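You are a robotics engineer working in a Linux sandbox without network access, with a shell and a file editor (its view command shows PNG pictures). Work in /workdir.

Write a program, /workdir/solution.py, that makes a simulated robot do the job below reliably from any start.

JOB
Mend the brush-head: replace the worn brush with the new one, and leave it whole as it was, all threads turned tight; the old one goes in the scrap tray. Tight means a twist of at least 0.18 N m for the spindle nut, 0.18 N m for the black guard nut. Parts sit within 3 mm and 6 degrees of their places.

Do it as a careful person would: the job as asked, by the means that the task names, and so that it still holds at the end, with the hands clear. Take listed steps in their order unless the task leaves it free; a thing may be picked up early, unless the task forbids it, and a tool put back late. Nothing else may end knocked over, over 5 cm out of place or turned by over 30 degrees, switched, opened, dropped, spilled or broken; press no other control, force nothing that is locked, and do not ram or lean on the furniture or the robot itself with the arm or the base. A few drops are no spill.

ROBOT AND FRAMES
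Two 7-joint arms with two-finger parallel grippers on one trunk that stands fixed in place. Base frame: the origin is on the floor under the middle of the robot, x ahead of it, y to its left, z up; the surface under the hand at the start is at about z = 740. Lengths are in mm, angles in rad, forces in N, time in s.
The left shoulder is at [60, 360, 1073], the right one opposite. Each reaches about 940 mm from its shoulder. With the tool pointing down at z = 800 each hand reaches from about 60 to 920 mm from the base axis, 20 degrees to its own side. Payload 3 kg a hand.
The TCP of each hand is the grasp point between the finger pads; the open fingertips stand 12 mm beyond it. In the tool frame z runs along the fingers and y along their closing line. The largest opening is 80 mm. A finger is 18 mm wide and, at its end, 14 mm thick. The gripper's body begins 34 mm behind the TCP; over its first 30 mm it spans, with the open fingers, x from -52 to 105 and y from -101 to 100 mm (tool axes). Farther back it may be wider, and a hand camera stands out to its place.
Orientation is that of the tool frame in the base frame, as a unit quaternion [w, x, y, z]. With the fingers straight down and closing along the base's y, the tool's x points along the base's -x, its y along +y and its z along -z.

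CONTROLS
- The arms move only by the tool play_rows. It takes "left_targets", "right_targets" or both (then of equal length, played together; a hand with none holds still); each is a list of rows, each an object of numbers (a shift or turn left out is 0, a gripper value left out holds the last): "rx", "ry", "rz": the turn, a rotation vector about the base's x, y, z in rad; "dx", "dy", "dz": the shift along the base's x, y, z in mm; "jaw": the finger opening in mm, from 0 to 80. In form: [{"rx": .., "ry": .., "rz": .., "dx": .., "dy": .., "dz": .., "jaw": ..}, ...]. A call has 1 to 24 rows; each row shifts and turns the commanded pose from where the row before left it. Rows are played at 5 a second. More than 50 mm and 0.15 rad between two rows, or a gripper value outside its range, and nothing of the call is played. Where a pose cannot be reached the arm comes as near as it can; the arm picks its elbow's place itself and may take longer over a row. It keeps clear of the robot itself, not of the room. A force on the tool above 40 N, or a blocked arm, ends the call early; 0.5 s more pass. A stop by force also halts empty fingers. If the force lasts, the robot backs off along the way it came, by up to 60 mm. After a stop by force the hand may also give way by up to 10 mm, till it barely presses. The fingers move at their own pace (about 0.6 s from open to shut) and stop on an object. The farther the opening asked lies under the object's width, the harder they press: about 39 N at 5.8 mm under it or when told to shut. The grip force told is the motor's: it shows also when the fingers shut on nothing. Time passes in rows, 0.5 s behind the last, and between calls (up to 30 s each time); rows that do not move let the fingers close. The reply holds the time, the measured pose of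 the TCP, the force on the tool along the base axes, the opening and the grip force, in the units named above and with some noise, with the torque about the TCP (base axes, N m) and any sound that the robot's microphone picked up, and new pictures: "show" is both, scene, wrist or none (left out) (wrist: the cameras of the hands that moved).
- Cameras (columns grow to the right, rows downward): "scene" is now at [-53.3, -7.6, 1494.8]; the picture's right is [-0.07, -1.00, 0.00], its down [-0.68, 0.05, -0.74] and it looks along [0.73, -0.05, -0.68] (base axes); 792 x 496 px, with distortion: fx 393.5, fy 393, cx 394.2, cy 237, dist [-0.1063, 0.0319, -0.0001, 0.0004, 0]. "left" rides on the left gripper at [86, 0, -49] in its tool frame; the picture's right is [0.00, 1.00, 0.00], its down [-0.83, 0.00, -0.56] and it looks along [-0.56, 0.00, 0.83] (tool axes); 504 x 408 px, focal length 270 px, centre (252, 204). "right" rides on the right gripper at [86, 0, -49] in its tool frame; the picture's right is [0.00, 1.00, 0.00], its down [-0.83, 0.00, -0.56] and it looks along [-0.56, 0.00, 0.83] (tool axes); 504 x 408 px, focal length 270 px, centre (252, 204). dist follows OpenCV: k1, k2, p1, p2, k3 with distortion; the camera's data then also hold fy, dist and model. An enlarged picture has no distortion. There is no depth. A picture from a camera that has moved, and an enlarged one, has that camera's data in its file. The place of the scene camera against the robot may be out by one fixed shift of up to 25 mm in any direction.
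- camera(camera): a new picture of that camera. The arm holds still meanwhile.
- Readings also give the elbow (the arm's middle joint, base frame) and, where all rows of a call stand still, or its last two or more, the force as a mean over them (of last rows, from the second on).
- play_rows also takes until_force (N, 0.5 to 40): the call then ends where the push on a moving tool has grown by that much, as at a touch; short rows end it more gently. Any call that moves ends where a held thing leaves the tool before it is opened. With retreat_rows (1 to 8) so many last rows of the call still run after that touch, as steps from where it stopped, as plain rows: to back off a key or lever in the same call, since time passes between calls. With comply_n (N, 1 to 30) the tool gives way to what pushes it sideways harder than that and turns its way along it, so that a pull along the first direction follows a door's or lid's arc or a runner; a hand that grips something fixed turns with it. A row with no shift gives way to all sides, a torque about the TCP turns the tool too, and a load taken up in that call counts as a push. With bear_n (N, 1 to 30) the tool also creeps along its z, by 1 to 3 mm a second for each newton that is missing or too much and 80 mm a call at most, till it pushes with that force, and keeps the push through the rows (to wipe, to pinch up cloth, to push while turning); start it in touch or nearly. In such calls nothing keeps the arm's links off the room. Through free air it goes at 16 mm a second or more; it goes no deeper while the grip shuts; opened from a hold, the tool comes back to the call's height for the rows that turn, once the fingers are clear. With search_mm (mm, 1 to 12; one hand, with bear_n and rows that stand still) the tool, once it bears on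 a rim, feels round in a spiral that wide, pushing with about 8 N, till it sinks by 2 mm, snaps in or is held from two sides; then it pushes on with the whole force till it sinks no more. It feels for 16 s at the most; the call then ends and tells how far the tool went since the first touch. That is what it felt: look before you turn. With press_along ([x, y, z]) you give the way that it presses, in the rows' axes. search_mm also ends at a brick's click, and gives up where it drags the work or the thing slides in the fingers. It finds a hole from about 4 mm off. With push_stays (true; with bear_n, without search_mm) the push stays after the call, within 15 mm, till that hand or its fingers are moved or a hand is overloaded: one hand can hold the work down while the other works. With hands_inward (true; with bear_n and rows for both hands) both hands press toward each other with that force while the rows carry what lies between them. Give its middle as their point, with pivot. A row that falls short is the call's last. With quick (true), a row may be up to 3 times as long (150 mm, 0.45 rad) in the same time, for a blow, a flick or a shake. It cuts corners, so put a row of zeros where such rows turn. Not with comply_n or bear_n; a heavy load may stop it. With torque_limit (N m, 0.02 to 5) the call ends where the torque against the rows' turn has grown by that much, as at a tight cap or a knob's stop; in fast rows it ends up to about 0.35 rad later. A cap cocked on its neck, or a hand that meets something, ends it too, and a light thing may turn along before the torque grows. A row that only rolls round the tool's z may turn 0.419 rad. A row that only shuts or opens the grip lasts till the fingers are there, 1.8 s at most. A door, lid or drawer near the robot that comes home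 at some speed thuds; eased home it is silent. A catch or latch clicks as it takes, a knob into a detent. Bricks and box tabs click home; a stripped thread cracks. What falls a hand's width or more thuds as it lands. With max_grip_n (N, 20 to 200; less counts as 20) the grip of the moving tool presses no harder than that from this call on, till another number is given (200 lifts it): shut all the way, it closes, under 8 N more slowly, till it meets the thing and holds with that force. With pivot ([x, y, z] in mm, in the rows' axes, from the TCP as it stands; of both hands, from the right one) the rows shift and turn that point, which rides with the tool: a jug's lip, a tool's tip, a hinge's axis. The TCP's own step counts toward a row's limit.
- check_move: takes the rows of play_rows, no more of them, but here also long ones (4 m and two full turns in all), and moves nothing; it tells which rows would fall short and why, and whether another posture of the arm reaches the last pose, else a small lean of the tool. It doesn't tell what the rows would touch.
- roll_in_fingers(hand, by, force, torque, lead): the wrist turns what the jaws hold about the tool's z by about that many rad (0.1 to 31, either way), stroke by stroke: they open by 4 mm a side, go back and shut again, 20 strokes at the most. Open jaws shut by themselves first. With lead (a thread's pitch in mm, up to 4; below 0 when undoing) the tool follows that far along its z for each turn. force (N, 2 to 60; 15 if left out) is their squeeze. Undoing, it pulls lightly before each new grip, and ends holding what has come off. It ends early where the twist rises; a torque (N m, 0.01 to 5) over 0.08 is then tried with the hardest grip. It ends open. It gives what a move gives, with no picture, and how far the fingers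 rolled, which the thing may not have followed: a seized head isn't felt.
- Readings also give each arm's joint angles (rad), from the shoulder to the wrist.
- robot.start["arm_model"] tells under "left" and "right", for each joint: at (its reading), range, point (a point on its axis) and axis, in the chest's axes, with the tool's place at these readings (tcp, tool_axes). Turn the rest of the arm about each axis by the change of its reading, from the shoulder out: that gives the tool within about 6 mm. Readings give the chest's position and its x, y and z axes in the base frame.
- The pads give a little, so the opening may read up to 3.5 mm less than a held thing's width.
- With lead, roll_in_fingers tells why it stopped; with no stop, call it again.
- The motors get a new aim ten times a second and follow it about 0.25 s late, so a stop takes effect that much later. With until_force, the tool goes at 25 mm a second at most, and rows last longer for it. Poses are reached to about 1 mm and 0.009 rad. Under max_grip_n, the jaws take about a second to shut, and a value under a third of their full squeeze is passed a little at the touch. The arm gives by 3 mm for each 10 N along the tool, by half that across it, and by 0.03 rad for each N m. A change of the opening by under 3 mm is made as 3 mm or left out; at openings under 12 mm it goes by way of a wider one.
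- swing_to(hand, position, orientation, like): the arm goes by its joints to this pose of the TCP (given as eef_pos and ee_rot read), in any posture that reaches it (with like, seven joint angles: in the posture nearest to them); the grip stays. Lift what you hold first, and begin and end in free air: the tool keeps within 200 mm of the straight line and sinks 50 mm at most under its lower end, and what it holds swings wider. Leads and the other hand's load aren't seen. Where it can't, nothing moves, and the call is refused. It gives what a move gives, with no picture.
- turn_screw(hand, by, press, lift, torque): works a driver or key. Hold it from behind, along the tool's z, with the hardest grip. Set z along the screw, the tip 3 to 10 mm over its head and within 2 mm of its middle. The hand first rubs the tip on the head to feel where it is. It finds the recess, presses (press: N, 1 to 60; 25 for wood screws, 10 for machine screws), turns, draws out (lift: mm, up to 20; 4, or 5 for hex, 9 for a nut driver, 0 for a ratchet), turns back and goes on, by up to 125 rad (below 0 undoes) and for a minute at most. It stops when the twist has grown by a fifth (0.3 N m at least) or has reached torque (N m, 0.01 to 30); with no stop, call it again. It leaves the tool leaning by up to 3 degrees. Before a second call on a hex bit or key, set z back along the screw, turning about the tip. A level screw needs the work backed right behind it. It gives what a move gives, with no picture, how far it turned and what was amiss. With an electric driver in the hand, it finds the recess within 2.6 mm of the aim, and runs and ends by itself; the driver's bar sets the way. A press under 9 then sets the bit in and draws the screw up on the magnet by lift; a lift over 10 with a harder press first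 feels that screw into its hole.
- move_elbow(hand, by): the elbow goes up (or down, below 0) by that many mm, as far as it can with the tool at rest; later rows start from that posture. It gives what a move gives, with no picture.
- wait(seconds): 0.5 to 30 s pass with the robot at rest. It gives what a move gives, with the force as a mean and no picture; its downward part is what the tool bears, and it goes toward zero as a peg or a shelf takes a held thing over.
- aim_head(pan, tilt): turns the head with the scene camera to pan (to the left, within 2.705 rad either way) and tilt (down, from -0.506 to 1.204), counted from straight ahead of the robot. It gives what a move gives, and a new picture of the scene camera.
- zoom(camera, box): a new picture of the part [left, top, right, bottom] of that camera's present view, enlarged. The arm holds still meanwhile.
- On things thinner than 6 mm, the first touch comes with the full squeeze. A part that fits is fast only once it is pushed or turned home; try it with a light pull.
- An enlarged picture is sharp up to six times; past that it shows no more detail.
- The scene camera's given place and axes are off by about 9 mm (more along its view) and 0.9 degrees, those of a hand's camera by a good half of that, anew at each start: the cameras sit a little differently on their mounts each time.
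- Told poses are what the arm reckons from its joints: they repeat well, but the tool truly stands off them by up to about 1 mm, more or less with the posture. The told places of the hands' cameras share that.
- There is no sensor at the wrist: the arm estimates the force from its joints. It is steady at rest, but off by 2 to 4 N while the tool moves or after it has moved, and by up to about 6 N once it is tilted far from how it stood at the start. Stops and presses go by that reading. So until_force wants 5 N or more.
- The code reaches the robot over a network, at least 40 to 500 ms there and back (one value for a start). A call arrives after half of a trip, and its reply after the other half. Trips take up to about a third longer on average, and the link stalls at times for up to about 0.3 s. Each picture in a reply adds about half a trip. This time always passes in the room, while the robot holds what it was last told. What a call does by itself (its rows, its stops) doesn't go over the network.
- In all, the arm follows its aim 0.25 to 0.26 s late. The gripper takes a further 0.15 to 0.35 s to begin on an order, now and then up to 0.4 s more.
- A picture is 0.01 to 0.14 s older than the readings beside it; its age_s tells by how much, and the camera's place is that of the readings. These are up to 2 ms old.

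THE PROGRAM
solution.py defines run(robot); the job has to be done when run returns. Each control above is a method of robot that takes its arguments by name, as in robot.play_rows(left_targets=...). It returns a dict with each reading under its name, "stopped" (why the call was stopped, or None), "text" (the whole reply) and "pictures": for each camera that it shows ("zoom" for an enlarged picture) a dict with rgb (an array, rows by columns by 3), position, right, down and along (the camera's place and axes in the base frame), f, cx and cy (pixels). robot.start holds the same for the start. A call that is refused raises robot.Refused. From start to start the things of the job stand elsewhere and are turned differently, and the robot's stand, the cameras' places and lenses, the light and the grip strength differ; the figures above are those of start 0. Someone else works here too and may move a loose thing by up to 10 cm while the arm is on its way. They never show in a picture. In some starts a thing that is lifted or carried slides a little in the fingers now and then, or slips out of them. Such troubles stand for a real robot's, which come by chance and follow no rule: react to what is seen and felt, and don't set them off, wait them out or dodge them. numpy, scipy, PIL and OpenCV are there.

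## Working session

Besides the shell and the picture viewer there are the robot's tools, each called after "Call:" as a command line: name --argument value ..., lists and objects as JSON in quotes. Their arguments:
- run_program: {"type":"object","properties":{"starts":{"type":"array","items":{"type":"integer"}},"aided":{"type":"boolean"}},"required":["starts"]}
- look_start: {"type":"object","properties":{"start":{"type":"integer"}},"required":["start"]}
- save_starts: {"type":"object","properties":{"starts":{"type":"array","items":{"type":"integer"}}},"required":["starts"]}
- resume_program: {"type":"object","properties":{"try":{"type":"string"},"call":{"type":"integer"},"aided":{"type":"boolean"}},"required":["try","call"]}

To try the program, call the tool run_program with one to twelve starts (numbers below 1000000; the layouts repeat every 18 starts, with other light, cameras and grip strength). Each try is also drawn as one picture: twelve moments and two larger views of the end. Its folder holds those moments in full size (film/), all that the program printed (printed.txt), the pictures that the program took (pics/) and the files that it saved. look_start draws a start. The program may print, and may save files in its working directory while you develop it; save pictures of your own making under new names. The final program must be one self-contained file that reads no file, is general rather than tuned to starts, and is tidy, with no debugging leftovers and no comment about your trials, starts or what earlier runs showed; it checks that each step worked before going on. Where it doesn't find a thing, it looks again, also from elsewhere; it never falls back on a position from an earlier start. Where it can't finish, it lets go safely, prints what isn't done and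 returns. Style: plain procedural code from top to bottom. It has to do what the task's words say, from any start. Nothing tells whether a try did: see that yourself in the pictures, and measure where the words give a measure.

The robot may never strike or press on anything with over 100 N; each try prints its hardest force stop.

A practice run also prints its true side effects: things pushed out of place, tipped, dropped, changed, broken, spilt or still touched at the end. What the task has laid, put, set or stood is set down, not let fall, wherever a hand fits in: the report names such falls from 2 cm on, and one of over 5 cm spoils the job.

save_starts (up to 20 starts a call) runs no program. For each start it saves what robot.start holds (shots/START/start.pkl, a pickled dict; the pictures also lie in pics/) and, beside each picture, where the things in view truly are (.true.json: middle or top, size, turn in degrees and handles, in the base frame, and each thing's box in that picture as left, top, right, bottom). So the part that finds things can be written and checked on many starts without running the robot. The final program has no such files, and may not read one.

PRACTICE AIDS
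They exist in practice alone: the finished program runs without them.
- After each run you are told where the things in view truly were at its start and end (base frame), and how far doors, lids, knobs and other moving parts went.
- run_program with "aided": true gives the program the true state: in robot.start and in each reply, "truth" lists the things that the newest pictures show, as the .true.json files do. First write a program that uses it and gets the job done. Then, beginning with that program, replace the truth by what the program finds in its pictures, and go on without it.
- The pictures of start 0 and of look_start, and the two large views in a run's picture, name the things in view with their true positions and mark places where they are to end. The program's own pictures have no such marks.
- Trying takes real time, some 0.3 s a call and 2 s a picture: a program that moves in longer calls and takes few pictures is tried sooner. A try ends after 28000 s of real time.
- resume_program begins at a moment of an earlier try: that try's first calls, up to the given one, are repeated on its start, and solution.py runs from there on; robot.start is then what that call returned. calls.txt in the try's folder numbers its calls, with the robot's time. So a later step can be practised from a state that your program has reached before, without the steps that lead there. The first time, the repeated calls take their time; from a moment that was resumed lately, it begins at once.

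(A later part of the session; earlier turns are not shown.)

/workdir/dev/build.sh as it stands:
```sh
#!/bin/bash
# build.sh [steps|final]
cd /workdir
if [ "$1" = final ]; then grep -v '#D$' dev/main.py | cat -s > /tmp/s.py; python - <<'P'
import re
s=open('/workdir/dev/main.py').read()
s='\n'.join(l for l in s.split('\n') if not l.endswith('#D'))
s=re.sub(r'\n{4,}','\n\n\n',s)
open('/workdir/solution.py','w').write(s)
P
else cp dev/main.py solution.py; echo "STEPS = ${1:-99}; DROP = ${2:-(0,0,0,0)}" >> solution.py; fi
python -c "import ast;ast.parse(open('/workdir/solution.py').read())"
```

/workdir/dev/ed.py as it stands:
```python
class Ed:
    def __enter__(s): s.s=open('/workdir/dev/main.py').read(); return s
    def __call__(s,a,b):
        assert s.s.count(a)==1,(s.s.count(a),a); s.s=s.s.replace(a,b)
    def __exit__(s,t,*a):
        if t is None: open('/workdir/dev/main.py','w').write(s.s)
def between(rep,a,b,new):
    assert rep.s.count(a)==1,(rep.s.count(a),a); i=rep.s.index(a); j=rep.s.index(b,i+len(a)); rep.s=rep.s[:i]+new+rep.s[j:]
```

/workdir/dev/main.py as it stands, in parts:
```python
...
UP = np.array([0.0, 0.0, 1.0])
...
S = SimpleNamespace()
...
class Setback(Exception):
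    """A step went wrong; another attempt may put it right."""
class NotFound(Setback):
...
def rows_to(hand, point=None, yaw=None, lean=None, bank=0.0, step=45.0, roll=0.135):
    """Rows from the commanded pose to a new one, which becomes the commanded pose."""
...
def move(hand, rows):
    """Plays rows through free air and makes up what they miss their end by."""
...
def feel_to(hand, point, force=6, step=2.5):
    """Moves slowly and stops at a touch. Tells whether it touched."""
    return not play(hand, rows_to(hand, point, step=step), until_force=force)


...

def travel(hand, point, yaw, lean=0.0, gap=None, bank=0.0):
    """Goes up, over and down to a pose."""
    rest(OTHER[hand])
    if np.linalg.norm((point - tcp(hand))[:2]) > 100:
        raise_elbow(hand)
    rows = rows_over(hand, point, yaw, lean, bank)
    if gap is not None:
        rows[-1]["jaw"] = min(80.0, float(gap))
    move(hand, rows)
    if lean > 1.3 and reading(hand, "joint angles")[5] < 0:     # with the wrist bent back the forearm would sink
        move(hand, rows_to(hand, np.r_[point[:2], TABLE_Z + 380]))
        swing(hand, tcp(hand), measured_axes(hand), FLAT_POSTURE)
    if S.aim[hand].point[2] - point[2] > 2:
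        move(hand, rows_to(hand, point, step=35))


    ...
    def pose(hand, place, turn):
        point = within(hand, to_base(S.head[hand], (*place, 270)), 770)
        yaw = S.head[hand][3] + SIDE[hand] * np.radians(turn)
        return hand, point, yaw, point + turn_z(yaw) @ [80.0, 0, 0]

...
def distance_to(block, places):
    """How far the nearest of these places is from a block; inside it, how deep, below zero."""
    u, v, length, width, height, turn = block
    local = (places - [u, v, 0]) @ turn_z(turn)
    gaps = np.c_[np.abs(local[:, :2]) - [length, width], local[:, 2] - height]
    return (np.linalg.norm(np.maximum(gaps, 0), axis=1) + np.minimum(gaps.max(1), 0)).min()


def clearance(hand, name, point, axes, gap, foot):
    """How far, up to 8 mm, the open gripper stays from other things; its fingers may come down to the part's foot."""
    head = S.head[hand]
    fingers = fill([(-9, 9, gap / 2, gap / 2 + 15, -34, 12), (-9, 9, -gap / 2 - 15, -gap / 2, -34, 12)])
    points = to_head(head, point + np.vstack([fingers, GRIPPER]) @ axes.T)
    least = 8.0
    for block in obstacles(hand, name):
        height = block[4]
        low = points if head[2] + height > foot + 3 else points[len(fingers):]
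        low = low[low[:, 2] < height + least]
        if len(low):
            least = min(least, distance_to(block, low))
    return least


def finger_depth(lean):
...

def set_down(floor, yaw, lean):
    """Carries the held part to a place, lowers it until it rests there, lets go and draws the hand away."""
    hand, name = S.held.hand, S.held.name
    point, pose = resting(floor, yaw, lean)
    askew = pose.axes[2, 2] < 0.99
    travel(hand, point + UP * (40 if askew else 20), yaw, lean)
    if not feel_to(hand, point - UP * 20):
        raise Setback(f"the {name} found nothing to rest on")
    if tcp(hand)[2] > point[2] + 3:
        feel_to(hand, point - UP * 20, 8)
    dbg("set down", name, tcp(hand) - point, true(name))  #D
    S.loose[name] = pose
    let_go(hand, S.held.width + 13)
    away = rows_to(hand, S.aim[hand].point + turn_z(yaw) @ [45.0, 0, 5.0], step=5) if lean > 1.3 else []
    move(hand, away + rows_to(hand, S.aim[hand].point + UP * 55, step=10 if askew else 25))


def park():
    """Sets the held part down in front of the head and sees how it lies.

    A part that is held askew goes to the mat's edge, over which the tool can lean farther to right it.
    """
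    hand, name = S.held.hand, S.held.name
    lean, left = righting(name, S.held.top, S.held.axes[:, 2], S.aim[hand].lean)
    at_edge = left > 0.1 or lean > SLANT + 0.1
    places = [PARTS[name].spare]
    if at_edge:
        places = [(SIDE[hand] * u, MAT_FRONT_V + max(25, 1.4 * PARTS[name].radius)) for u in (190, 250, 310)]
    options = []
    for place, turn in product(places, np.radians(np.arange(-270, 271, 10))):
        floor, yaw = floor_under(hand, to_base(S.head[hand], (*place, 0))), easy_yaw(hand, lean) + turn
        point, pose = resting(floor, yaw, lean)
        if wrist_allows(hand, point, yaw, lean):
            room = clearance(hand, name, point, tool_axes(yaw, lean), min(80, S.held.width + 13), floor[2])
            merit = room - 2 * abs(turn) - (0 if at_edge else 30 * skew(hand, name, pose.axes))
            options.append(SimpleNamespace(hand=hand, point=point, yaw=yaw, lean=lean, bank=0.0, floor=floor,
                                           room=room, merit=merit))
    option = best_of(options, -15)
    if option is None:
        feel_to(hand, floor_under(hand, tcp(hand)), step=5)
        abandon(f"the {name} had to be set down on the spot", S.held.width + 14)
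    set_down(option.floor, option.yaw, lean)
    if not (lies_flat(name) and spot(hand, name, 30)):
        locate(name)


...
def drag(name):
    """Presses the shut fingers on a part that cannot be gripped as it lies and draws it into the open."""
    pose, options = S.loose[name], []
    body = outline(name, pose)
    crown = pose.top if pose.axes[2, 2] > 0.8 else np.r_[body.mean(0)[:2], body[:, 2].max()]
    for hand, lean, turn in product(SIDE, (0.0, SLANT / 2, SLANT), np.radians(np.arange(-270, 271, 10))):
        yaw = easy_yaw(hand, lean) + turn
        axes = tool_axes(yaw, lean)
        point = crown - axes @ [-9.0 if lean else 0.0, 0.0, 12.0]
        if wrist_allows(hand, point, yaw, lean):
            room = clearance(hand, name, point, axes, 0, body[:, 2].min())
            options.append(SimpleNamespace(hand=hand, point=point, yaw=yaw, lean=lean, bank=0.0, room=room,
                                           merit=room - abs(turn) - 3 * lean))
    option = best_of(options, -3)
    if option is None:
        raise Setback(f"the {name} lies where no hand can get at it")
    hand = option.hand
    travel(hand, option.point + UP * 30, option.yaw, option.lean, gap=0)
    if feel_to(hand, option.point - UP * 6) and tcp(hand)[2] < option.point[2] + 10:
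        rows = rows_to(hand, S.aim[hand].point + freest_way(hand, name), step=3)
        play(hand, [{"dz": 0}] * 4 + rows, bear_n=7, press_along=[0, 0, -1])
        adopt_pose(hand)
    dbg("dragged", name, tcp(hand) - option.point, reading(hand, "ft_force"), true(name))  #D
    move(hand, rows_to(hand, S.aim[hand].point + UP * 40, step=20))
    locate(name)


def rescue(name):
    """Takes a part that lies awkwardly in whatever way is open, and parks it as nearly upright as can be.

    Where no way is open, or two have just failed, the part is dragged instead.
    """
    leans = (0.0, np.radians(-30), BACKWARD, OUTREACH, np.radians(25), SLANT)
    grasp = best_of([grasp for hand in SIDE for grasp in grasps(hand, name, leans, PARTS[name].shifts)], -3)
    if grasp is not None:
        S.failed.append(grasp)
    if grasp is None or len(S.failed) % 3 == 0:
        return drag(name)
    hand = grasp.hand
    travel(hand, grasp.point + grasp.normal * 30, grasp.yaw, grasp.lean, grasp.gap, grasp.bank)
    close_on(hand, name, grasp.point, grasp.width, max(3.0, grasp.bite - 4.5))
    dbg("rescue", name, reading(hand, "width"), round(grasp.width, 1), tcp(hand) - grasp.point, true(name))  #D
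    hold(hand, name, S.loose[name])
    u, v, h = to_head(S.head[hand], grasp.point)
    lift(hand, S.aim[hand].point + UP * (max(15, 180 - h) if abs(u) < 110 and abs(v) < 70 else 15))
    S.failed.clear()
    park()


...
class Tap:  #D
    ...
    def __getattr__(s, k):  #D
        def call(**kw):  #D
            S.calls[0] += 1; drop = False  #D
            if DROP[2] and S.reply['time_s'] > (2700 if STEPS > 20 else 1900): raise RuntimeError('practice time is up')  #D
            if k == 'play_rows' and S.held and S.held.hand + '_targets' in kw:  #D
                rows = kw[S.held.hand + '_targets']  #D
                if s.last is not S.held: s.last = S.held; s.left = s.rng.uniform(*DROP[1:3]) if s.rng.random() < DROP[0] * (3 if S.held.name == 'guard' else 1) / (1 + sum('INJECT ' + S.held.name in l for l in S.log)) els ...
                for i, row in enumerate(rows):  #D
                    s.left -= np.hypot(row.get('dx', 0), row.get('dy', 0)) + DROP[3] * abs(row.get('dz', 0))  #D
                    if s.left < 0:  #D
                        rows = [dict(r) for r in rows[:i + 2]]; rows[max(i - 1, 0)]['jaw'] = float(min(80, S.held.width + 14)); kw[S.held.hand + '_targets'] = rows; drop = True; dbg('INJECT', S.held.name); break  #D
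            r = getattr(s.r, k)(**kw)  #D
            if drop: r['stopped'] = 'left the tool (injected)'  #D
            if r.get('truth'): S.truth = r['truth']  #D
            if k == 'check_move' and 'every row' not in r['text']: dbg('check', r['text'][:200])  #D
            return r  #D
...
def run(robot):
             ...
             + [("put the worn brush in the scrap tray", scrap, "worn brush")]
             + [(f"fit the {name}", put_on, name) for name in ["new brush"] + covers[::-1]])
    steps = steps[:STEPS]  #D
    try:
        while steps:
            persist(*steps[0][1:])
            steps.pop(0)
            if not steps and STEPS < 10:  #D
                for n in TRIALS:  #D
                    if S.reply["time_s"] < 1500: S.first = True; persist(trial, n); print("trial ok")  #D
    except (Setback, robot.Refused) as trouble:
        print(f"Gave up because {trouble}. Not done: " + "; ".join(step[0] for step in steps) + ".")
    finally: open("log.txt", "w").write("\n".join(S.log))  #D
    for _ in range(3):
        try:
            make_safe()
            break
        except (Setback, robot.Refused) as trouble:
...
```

Call:
run_program --starts '[320,321,323,324,325,329]' --aided true

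```text
start 320: the program ran to its end; ended at 1402 s after 696 calls; force stops 1, the hardest at 40 N; side effects: ph guard was dropped, not set down; picture: runs/028_start320/film.png
truly, at the start (base frame, mm): new brush middle [726.0, 122.0, 766.0], turned -169.0 degrees; green brush middle [652.0, -46.0, 840.0], turned -93.0 degrees; steel flange middle [652.0, -46.0, 859.0], turned -93.0 degrees; brush guard middle [652.0, -46.0, 891.0], turned -93.0 degrees; spindle nut middle [652.0, -46.0, 872.0], turned -93.0 degrees; black guard nut middle [656.0, 31.0, 897.0], turned -93.0 degrees; black guard nut middle [648.0, -124.0, 897.0], turned -93.0 degrees; worn brush middle [652.0, -46.0, 800.0], turned -93.0 degrees; scrap tray top [712.0, -330.0, 756.0], turned -93.0 degrees; polisher gearbox middle [652.0, -46.0, 826.0], turned -93.0 degrees; scrap tray middle [712.0, -330.0, 764.0], turned -93.0 degrees; polisher kit board middle [657.0, -47.0, 751.0], turned -93.0 degrees
truly, at the end (base frame, mm): new brush middle [728.0, 122.0, 766.0], turned -168.0 degrees; green brush middle [654.0, -47.0, 840.0], turned -93.0 degrees; steel flange middle [654.0, -47.0, 859.0], turned -93.0 degrees; brush guard middle [374.0, -32.0, 747.0], turned -93.0 degrees; spindle nut middle [654.0, -47.0, 872.0], turned -93.0 degrees; black guard nut middle [454.0, 94.0, 747.0], turned 19.0 degrees; black guard nut middle [432.0, -169.0, 747.0], turned 64.0 degrees; worn brush middle [654.0, -47.0, 800.0], turned -93.0 degrees; scrap tray top [715.0, -330.0, 756.0], turned -93.0 degrees
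Setback: the guard slipped out of the fingers.
trial ok
Setback: the guard slipped out of the fingers.
trial ok
Setback: the guard slipped out of the fingers.
trial ok
Setback: the guard slipped out of the fingers.
trial ok
Setback: the guard slipped out of the fingers.
trial ok
Setback: the guard slipped out of the fingers.
trial ok
Setback: the guard slipped out of the fingers.
trial ok
The brush-head is mended.

start 321: the program ran to its end; ended at 1406 s after 712 calls; force stops 2, the hardest at 65 N; side effects: ph guard was dropped, not set down; picture: runs/028_start321/film.png
truly, at the start (base frame, mm): new brush middle [820.0, 252.0, 766.0], turned 123.0 degrees; green brush middle [710.0, 29.0, 840.0], turned -97.0 degrees; steel flange middle [710.0, 29.0, 859.0], turned -97.0 degrees; brush guard middle [710.0, 29.0, 891.0], turned -97.0 degrees; spindle nut middle [710.0, 29.0, 872.0], turned -97.0 degrees; black guard nut middle [720.0, 107.0, 897.0], turned -97.0 degrees; black guard nut middle [700.0, -48.0, 897.0], turned -97.0 degrees; worn brush middle [710.0, 29.0, 800.0], turned -97.0 degrees; scrap tray top [750.0, -258.0, 756.0], turned -97.0 degrees; scrap tray middle [750.0, -258.0, 764.0], turned -97.0 degrees; polisher gearbox middle [710.0, 29.0, 826.0], turned -97.0 degrees
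truly, at the end (base frame, mm): new brush middle [820.0, 252.0, 766.0], turned 123.0 degrees; green brush middle [711.0, 30.0, 840.0], turned -97.0 degrees; steel flange middle [711.0, 30.0, 859.0], turned -97.0 degrees; brush guard middle [434.0, 65.0, 747.0], turned -97.0 degrees; spindle nut middle [711.0, 30.0, 872.0], turned -97.0 degrees; black guard nut middle [523.0, 184.0, 747.0], turned 105.0 degrees; black guard nut middle [481.0, -77.0, 747.0], turned 150.0 degrees; worn brush middle [711.0, 30.0, 800.0], turned -97.0 degrees; scrap tray top [750.0, -257.0, 756.0], turned -97.0 degrees
Setback: the guard slipped out of the fingers.
Setback: the right hand was held up: stopped in row 5 (right hand): the force on the tool passed its limit at 65 N (the readings are from after the stop); the commanded pose is now the measured one.
trial ok
Setback: the guard slipped out of the fingers.
trial ok
Setback: the guard slipped out of the fingers.
Setback: something is in the way of the guard.
Setback: something is in the way of the guard.
trial ok
Setback: the guard slipped out of the fingers.
trial ok
Setback: the guard slipped out of the fingers.
trial ok
Setback: the guard slipped out of the fingers.
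trial ok
Setback: the guard slipped out of the fingers.
trial ok
The brush-head is mended.

start 323: the program ran to its end; ended at 1346 s after 667 calls; force stops 1, the hardest at 45 N; side effects: ph guard was dropped, not set down; picture: runs/028_start323/film.png
truly, at the start (base frame, mm): new brush middle [731.0, 111.0, 766.0], turned 128.0 degrees; green brush middle [651.0, -61.0, 840.0], turned -97.0 degrees; steel flange middle [651.0, -61.0, 859.0], turned -97.0 degrees; brush guard middle [651.0, -61.0, 891.0], turned -97.0 degrees; spindle nut middle [651.0, -61.0, 872.0], turned -97.0 degrees; black guard nut middle [662.0, 16.0, 897.0], turned -97.0 degrees; black guard nut middle [641.0, -138.0, 897.0], turned -97.0 degrees; worn brush middle [651.0, -61.0, 800.0], turned -97.0 degrees; scrap tray top [690.0, -348.0, 756.0], turned -97.0 degrees; polisher gearbox middle [651.0, -61.0, 826.0], turned -97.0 degrees; scrap tray middle [690.0, -348.0, 764.0], turned -97.0 degrees; polisher kit board middle [656.0, -62.0, 751.0], turned -97.0 degrees
truly, at the end (base frame, mm): new brush middle [731.0, 111.0, 766.0], turned 128.0 degrees; green brush middle [651.0, -61.0, 840.0], turned -98.0 degrees; steel flange middle [651.0, -61.0, 859.0], turned -98.0 degrees; brush guard middle [505.0, -47.0, 753.0], turned -92.0 degrees; spindle nut middle [651.0, -61.0, 872.0], turned -98.0 degrees; black guard nut middle [466.0, 96.0, 747.0], turned 14.0 degrees; black guard nut middle [422.0, -165.0, 747.0], turned 150.0 degrees; worn brush middle [651.0, -61.0, 800.0], turned -98.0 degrees; scrap tray top [690.0, -348.0, 756.0], turned -97.0 degrees; polisher gearbox middle [651.0, -61.0, 826.0], turned -98.0 degrees; polisher kit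 board middle [656.0, -61.0, 751.0], turned -97.0 degrees; brush-head leaflet middle [947.0, 144.0, 873.0], turned -98.0 degrees; scrap tray middle [690.0, -348.0, 764.0], turned -97.0 degrees
Setback: the guard slipped out of the fingers.
trial ok
Setback: the guard slipped out of the fingers.
trial ok
Setback: the guard slipped out of the fingers.
trial ok
Setback: the guard slipped out of the fingers.
trial ok
Setback: the guard slipped out of the fingers.
trial ok
Setback: the guard slipped out of the fingers.
trial ok
Setback: the guard slipped out of the fingers.
Setback: the guard found nothing to rest on.
Setback: the guard found nothing to rest on.
Setback: the guard found nothing to rest on.
Setback: the guard found nothing to rest on.
Setback: the guard found nothing to rest on.
Setback: the guard found nothing to rest on.
Setback: the guard found nothing to rest on.
Setback: the guard found nothing to rest on.
Setback: the guard found nothing to rest on.
Setback: the guard found nothing to rest on.
Setback: the guard found nothing to rest on.
Gave up because the guard found nothing to rest on. Not done: .
The hands are not clear yet: the guard found nothing to rest on.
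The hands are not clear yet: the guard found nothing to rest on.
The hands are not clear yet: the guard found nothing to rest on.
The brush-head is mended.

start 324: the program ran to its end; ended at 1725 s after 792 calls; force stops 1, the hardest at 136 N; side effects: ph guard was dropped, not set down; picture: runs/028_start324/film.png
truly, at the start (base frame, mm): new brush middle [684.0, 192.0, 766.0], turned 155.0 degrees; green brush middle [659.0, -37.0, 840.0], turned -93.0 degrees; steel flange middle [659.0, -37.0, 859.0], turned -93.0 degrees; brush guard middle [659.0, -37.0, 891.0], turned -93.0 degrees; spindle nut middle [659.0, -37.0, 872.0], turned -93.0 degrees; black guard nut middle [663.0, 41.0, 897.0], turned -93.0 degrees; black guard nut middle [654.0, -114.0, 897.0], turned -93.0 degrees; worn brush middle [659.0, -37.0, 800.0], turned -93.0 degrees; scrap tray top [718.0, -320.0, 756.0], turned -93.0 degrees; scrap tray middle [718.0, -320.0, 764.0], turned -93.0 degrees; brush-head leaflet middle [932.0, 188.0, 873.0], turned -93.0 degrees; polisher gearbox middle [659.0, -37.0, 826.0], turned -93.0 degrees; polisher kit board middle [664.0, -37.0, 751.0], turned -93.0 degrees
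truly, at the end (base frame, mm): new brush middle [684.0, 193.0, 766.0], turned 155.0 degrees; green brush middle [660.0, -36.0, 840.0], turned -93.0 degrees; steel flange middle [660.0, -36.0, 859.0], turned -93.0 degrees; brush guard middle [380.0, -22.0, 747.0], turned -93.0 degrees; spindle nut middle [660.0, -36.0, 872.0], turned -93.0 degrees; black guard nut middle [473.0, 83.0, 747.0], turned 14.0 degrees; black guard nut middle [437.0, -157.0, 747.0], turned 65.0 degrees; worn brush middle [660.0, -36.0, 800.0], turned -93.0 degrees; scrap tray top [718.0, -320.0, 756.0], turned -93.0 degrees
Setback: the guard slipped out of the fingers.
trial ok
Setback: the guard slipped out of the fingers.
trial ok
Setback: the guard slipped out of the fingers.
trial ok
Setback: the guard slipped out of the fingers.
trial ok
Setback: the guard slipped out of the fingers.
trial ok
Setback: the guard slipped out of the fingers.
trial ok
Setback: the guard slipped out of the fingers.
Setback: the right hand was held up: stopped in row 5 (right hand): the force on the tool passed its limit at 136 N (the readings are from after the stop); the commanded pose is now the measured one.
Setback: something is in the way of the guard.
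trial ok
The brush-head is mended.

start 325: the program ran to its end; ended at 1550 s after 706 calls; force stops 0; side effects: ph guard was dropped, not set down; picture: runs/028_start325/film.png
truly, at the start (base frame, mm): new brush middle [756.0, 250.0, 766.0], turned -7.0 degrees; green brush middle [762.0, 11.0, 840.0], turned -76.0 degrees; steel flange middle [762.0, 11.0, 859.0], turned -76.0 degrees; brush guard middle [762.0, 11.0, 891.0], turned -76.0 degrees; spindle nut middle [762.0, 11.0, 872.0], turned -76.0 degrees; black guard nut middle [743.0, 87.0, 897.0], turned -76.0 degrees; black guard nut middle [780.0, -65.0, 897.0], turned -76.0 degrees; worn brush middle [762.0, 11.0, 800.0], turned -76.0 degrees; scrap tray top [901.0, -243.0, 756.0], turned -76.0 degrees
truly, at the end (base frame, mm): new brush middle [757.0, 250.0, 766.0], turned -7.0 degrees; green brush middle [763.0, 12.0, 840.0], turned -76.0 degrees; steel flange middle [763.0, 12.0, 859.0], turned -76.0 degrees; brush guard middle [491.0, -55.0, 747.0], turned -76.0 degrees; spindle nut middle [763.0, 12.0, 872.0], turned -76.0 degrees; black guard nut middle [532.0, 90.0, 747.0], turned 45.0 degrees; black guard nut middle [585.0, -170.0, 747.0], turned 86.0 degrees; worn brush middle [763.0, 12.0, 800.0], turned -76.0 degrees; scrap tray top [902.0, -243.0, 756.0], turned -76.0 degrees
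Setback: the guard slipped out of the fingers.
trial ok
Setback: the guard slipped out of the fingers.
trial ok
Setback: the guard slipped out of the fingers.
Setback: something is in the way of the guard.
Setback: something is in the way of the guard.
trial ok
Setback: the guard slipped out of the fingers.
trial ok
Setback: the guard slipped out of the fingers.
trial ok
Setback: the guard slipped out of the fingers.
trial ok
The brush-head is mended.

start 329: the program ran to its end; ended at 1708 s after 803 calls; force stops 2, the hardest at 94 N; side effects: ph guard was dropped, not set down; picture: runs/028_start329/film.png
truly, at the start (base frame, mm): new brush middle [764.0, 274.0, 766.0], turned -69.0 degrees; green brush middle [663.0, -16.0, 840.0], turned -98.0 degrees; steel flange middle [663.0, -16.0, 859.0], turned -98.0 degrees; brush guard middle [663.0, -16.0, 891.0], turned -98.0 degrees; spindle nut middle [663.0, -16.0, 872.0], turned -98.0 degrees; black guard nut middle [674.0, 61.0, 897.0], turned -98.0 degrees; black guard nut middle [653.0, -93.0, 897.0], turned -98.0 degrees; worn brush middle [663.0, -16.0, 800.0], turned -98.0 degrees; scrap tray top [700.0, -304.0, 756.0], turned -98.0 degrees
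truly, at the end (base frame, mm): new brush middle [764.0, 274.0, 766.0], turned -69.0 degrees; green brush middle [664.0, -16.0, 840.0], turned -98.0 degrees; steel flange middle [664.0, -16.0, 859.0], turned -98.0 degrees; brush guard middle [385.0, 20.0, 747.0], turned -97.0 degrees; spindle nut middle [664.0, -16.0, 872.0], turned -98.0 degrees; black guard nut middle [477.0, 139.0, 747.0], turned 14.0 degrees; black guard nut middle [432.0, -121.0, 747.0], turned 149.0 degrees; worn brush middle [664.0, -16.0, 800.0], turned -98.0 degrees; scrap tray top [700.0, -304.0, 756.0], turned -98.0 degrees
Setback: the guard slipped out of the fingers.
Setback: the right hand was held up: stopped in row 5 (right hand): the force on the tool passed its limit at 67 N (the readings are from after the stop); the commanded pose is now the measured one.
Setback: something is in the way of the guard.
trial ok
Setback: the guard slipped out of the fingers.
trial ok
Setback: the guard slipped out of the fingers.
trial ok
Setback: the guard slipped out of the fingers.
trial ok
Setback: the guard slipped out of the fingers.
trial ok
Setback: the guard slipped out of the fingers.
Setback: the left hand was held up: stopped in row 5 (left hand): the force on the tool passed its limit at 94 N (the readings are from after the stop); the commanded pose is now the measured one.
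Setback: something is in the way of the guard.
trial ok
The brush-head is mended.
```

```bash
cd /workdir; F='s/ e=\[[^]]*\]//; s/eR=\[[^]]*\] //; s/\[\([-0-9]+, [0-9]+\).*\)\] //; s/Tz=.*w=/w=/; s/g=.*q=\[[^]]*\]//; s/\((left|right) hand\): the force on the tool//; s/ +/ /g'; for s in 324 329 321 323 320; do echo "== $s"; grep -B4 'n=.*passed its limit' runs/028_start$s/log.txt | sed -E "$F" | cut -c1-175 | grep -v 'elbow'; done; grep -B7 -m1 'nothing to rest' runs/028_start323/log.txt | sed -E "$F" | cut -c1-175
```

```text
== 324
[1439.8|669] r n=5 at [ -6.84 -75.38 209.47] yaw=193 lean=0 F=[ 0.2 -0.2 -1.1] w=79.7 
# [1440|670] FIT guard 0.63 [ 2.4 -103.6 15. ] tilt 1.0 True [556.1 -32.9 755.1] T[556. -33. 759.]y-93t0
# [1440|671] best of 2 0 right [ 82.44 -103.15 25. ] [87. 0. -0.] room -2.9 merit -11.3
[1452.1|672] r n=8 at [ 81.5 -103.98 208.87] yaw=87 lean=0 F=[-0.6 -1.2 -3.3] w=65.6 
[1453.8|673] r n=5 at [ 81.92 -104.45 102.17] yaw=87 lean=0 F=[-4. -0.1 1.1] w=65.6 stopped in row 5 passed its limit at 136 N (the readings are from after th 
== 329
[386.5|205] r n=1 at [ -9. -77.99 210.53] yaw=196 lean=0 F=[-1.3 0.2 0.6] w=79.8 
# [386|206] FIT guard 0.66 [ 1.8 -106.1 15.1] tilt 1.0 True [557.3 -3.6 755.5] T[558. -4. 759.]y-98t0
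# [386|207] best of 2 0 right [ 81.77 -105.83 25. ] [83. 0. -0.] room -2.5 merit -11.0
[398.3|208] r n=7 at [ 82.94 -105.76 210.33] yaw=83 lean=0 F=[1.7 1.4 2.7] w=65.8 
[400.0|209] r n=5 at [ 82.27 -105.24 99.23] yaw=83 lean=0 F=[-3.6 0.6 3.5] w=65.8 stopped in row 5 passed its limit at 67 N (the readings are from after the 
--
[1471.8|692] l n=4 at [ -1.61 -75.23 210.3 ] yaw=-196 lean=0 F=[-3.9 -1.1 0.7] w=79.8 
# [1472|693] FIT guard 0.65 [ -5.7 -106.1 15.1] tilt 1.0 True [558.9 3.2 755.1] T[559. 3. 759.]y-98t0
# [1472|694] best of 3 0 left [ 74.35 -105.8 25. ] [-97. 0. -0.] room -2.1 merit -10.8
[1483.6|695] l n=6 at [ 74.05 -105.1 209.8 ] yaw=-97 lean=0 F=[-0.3 1.5 -0.4] w=65.8 
[1485.3|696] l n=5 at [ 74.88 -105.29 101.6 ] yaw=-97 lean=0 F=[-2.5 0.4 1.2] w=65.8 stopped in row 5 passed its limit at 94 N (the readings are from after the 
== 321
[293.7|154] l n=5 {'until_force': 10} at [ -0.29 -0.54 179.72] yaw=-97 lean=0 F=[ 0.3 1.2 -4. ] w=47.7 
# [294|155] best of 27 0 left [ 0. -280. 13.] [-97. -0. 0.] room 8.0 merit 8.0
[297.1|156] l n=10 at [ -0.65 -280.28 211.42] yaw=-97 lean=0 F=[ 0.7 0.8 -2.7] w=47.7 
[299.0|157] l n=6 at [ -0.49 -280.77 32.52] yaw=-97 lean=0 F=[-0.4 -0.6 -1.8] w=47.7 
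[301.5|158] l n=16 {'until_force': 6} at [ -0.41 -280.56 12.32] yaw=-97 lean=0 F=[-0.4 0.5 0.2] w=47.7 stopped in row 10 passed its limit at 40 N (the readings are from after 
--
# [361|196] FIT guard 0.62 [ -0.2 -107. 14.3] tilt 1.0 True [605. 43.7 754.5] T[605. 44. 759.]y-97t0
[374.8|197] l n=17 at [-402.88 -314.94 359.82] yaw=0 lean=0 F=[-0.1 0. -1.4] w=79.9 
# [375|198] best of 4 0 right [ 80.45 -106.62 24.28] [83. 0. -0.] room -2.7 merit -11.4
[378.4|199] r n=11 at [ 80.53 -106.75 209.9 ] yaw=83 lean=0 F=[ 0.1 -0.2 0. ] w=66.2 
[380.1|200] r n=5 at [ 79.86 -106.22 100.5 ] yaw=83 lean=0 F=[ 1.1 1.1 -1.3] w=66.2 stopped in row 5 passed its limit at 65 N (the readings are from after the 
== 323
[1187.6|603] l n=3 at [ -37.23 -149.62 210.09] yaw=-96 lean=-22 F=[-0.5 0.2 1.5] w=66.0 
[1189.3|604] l n=5 at [ -37.74 -149.59 53.49] yaw=-96 lean=-22 F=[ 0.1 -1. 1.5] w=66.0 
[1192.7|605] l n=12 {'until_force': 6} at [ -37.02 -139.61 25.89] yaw=-96 lean=-22 F=[-1.1 -1. 1.2] w=66.0 stopped in row 12 changed by as much as was asked; the commanded pos
[1193.5|606] l n=1 at [ -37.23 -139.54 26.69] yaw=-96 lean=-22 F=[-1.6 -1. 0.9] w=66.0 
[1194.8|607] l n=1 {'max_grip_n': 40} at [ -37.73 -136.48 32.89] yaw=-96 lean=-22 F=[ 3.5 -0.8 5. ] w=42.2 stopped in row 1 passed its limit at 45 N (the readings are from aft
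== 320
# [1356|680] best of 11 0 right [ 77.05 -117.35 26.61] [ 86. -12. -0.] room 5.6 merit -3.2
[1368.0|681] r n=10 at [ 77.39 -116.94 209.37] yaw=86 lean=-12 F=[-0.3 -1.3 0.3] w=65.9 
[1369.6|682] r n=5 at [ 77.71 -117.22 55.67] yaw=86 lean=-12 F=[-1.1 -3.2 1.4] w=65.9 
[1372.7|683] r n=12 {'until_force': 6} at [ 77.71 -117.32 26.37] yaw=86 lean=-12 F=[ 0.1 -2.8 1.9] w=65.9 
[1374.1|684] r n=1 {'max_grip_n': 40} at [ 78.62 -117.37 26.57] yaw=86 lean=-12 F=[ 0.5 -0.8 -0.3] w=47.7 stopped in row 1 passed its limit at 40 N (the readings are from afte
[1196.1|608] l n=3 {'until_force': 10} at [ -36.66 -139.26 42.49] yaw=-96 lean=-22 F=[-0.6 -0.9 1.5] w=46.9 
# [1196|609] best of 40 0 left [-178.58 -139.93 135.43] [-167. 90. 0.] room 8.0 merit 7.3
[1205.5|611] l n=37 at [-177.5 -142.68 283.29] yaw=-167 lean=90 F=[ 1.3 -1.2 -0.4] w=46.9 
# [1206|611] RESYNC [-2.87 -0.71 -5.37]
[1206.4|612] l n=1 at [-178.56 -139.19 289.89] yaw=-167 lean=90 F=[ 1.4 -1. -0.5] w=46.9 
[1207.8|613] l n=4 at [-178.53 -140.19 176.39] yaw=-167 lean=90 F=[ 2.3 -2.3 0.5] w=46.9 
[1213.3|614] l n=24 {'until_force': 6} at [-178.63 -140.21 116.39] yaw=-167 lean=90 F=[ 2.3 -0.6 -0.7] w=46.9 
# [1213|614] SETBACK the guard found nothing to rest on
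```

```bash
cd /workdir/dev; cat > /tmp/e1.py <<'E'
from ed import *
with Ed() as rep:
    rep('''def travel(hand, point, yaw, lean=0.0, gap=None, bank=0.0):
    """Goes up, over and down to a pose."""
''','''def travel(hand, point, yaw, lean=0.0, gap=None, bank=0.0, gently=False):
    """Goes up, over and down to a pose; where there is little room, the way down is felt."""
''')
    rep('''    if S.aim[hand].point[2] - point[2] > 2:
        move(hand, rows_to(hand, point, step=35))
''','''    if gently and feel_to(hand, point, 12, step=5):
        raise Setback(f"the {hand} hand met something on its way down")
    if S.aim[hand].point[2] - point[2] > 2:
        move(hand, rows_to(hand, point, step=35))
''')
    rep('''        low = points if head[2] + height > foot + 3 else points[len(fingers):]
        low = low[low[:, 2] < height + least]
        if len(low):
            least = min(least, distance_to(block, low))
    return least
''','''        low = points if head[2] + height > foot + 3 else points[len(fingers):]
        low = low[low[:, 2] < height + 8]
        if len(low):
            distance = distance_to(block, low)
            least = min(least, distance - 10 * (distance < 1 and height > 100))     # the shafts must not be grazed
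    return least
''')
    rep('''def set_down(floor, yaw, lean):''','''def set_down(floor, yaw, lean, gently=False):''')
    rep('''    travel(hand, point + UP * (40 if askew else 20), yaw, lean)
    if not feel_to(hand, point - UP * 20):
''','''    travel(hand, point + UP * (40 if askew else 20), yaw, lean, gently=gently or askew)
    if not (feel_to(hand, point - UP * 20) or feel_to(hand, np.r_[point[:2], min(floor[2], point[2] - 30)])):
''')
    rep('''    set_down(option.floor, option.yaw, lean)
''','''    set_down(option.floor, option.yaw, lean, gently=option.room < 4)
''')
    rep('''option.yaw, option.lean, gap=0)''','''option.yaw, option.lean, gap=0, gently=True)''')
    rep('''grasp.lean, grasp.gap, grasp.bank)''','''grasp.lean, grasp.gap, grasp.bank, gently=True)''')
E
PYTHONPATH=. python /tmp/e1.py; cd ..; grep -h 'best of' runs/023_*/log.txt | awk '{for(i=1;i<=NF;i++) if($i=="room") print int($(i+1))}' | sort -n | uniq -c
```

```text
      1 4
     12 7
    192 8
```

```bash
cd /workdir; sed -i 's/for n in TRIALS:  #D/for n in S.robot.rng.permutation(TRIALS).tolist():  #D/; s/if S.reply\["time_s"\] < 1500: S.first/if S.reply["time_s"] < 1700: S.first/; s/(2700 if STEPS > 20 else 1900)/(2700 if STEPS > 20 else 2300)/; s/; print("trial ok")  #D/  #D/' dev/main.py; dev/build.sh 8 '(0,20,130,0)'; echo 'TRIALS = ["guard","spindle nut","flange","green brush","spacer","right nut","guard","left nut"]' >> solution.py; cp dev/main.py dev/main_v2e.py
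```

```text
(no output)
```

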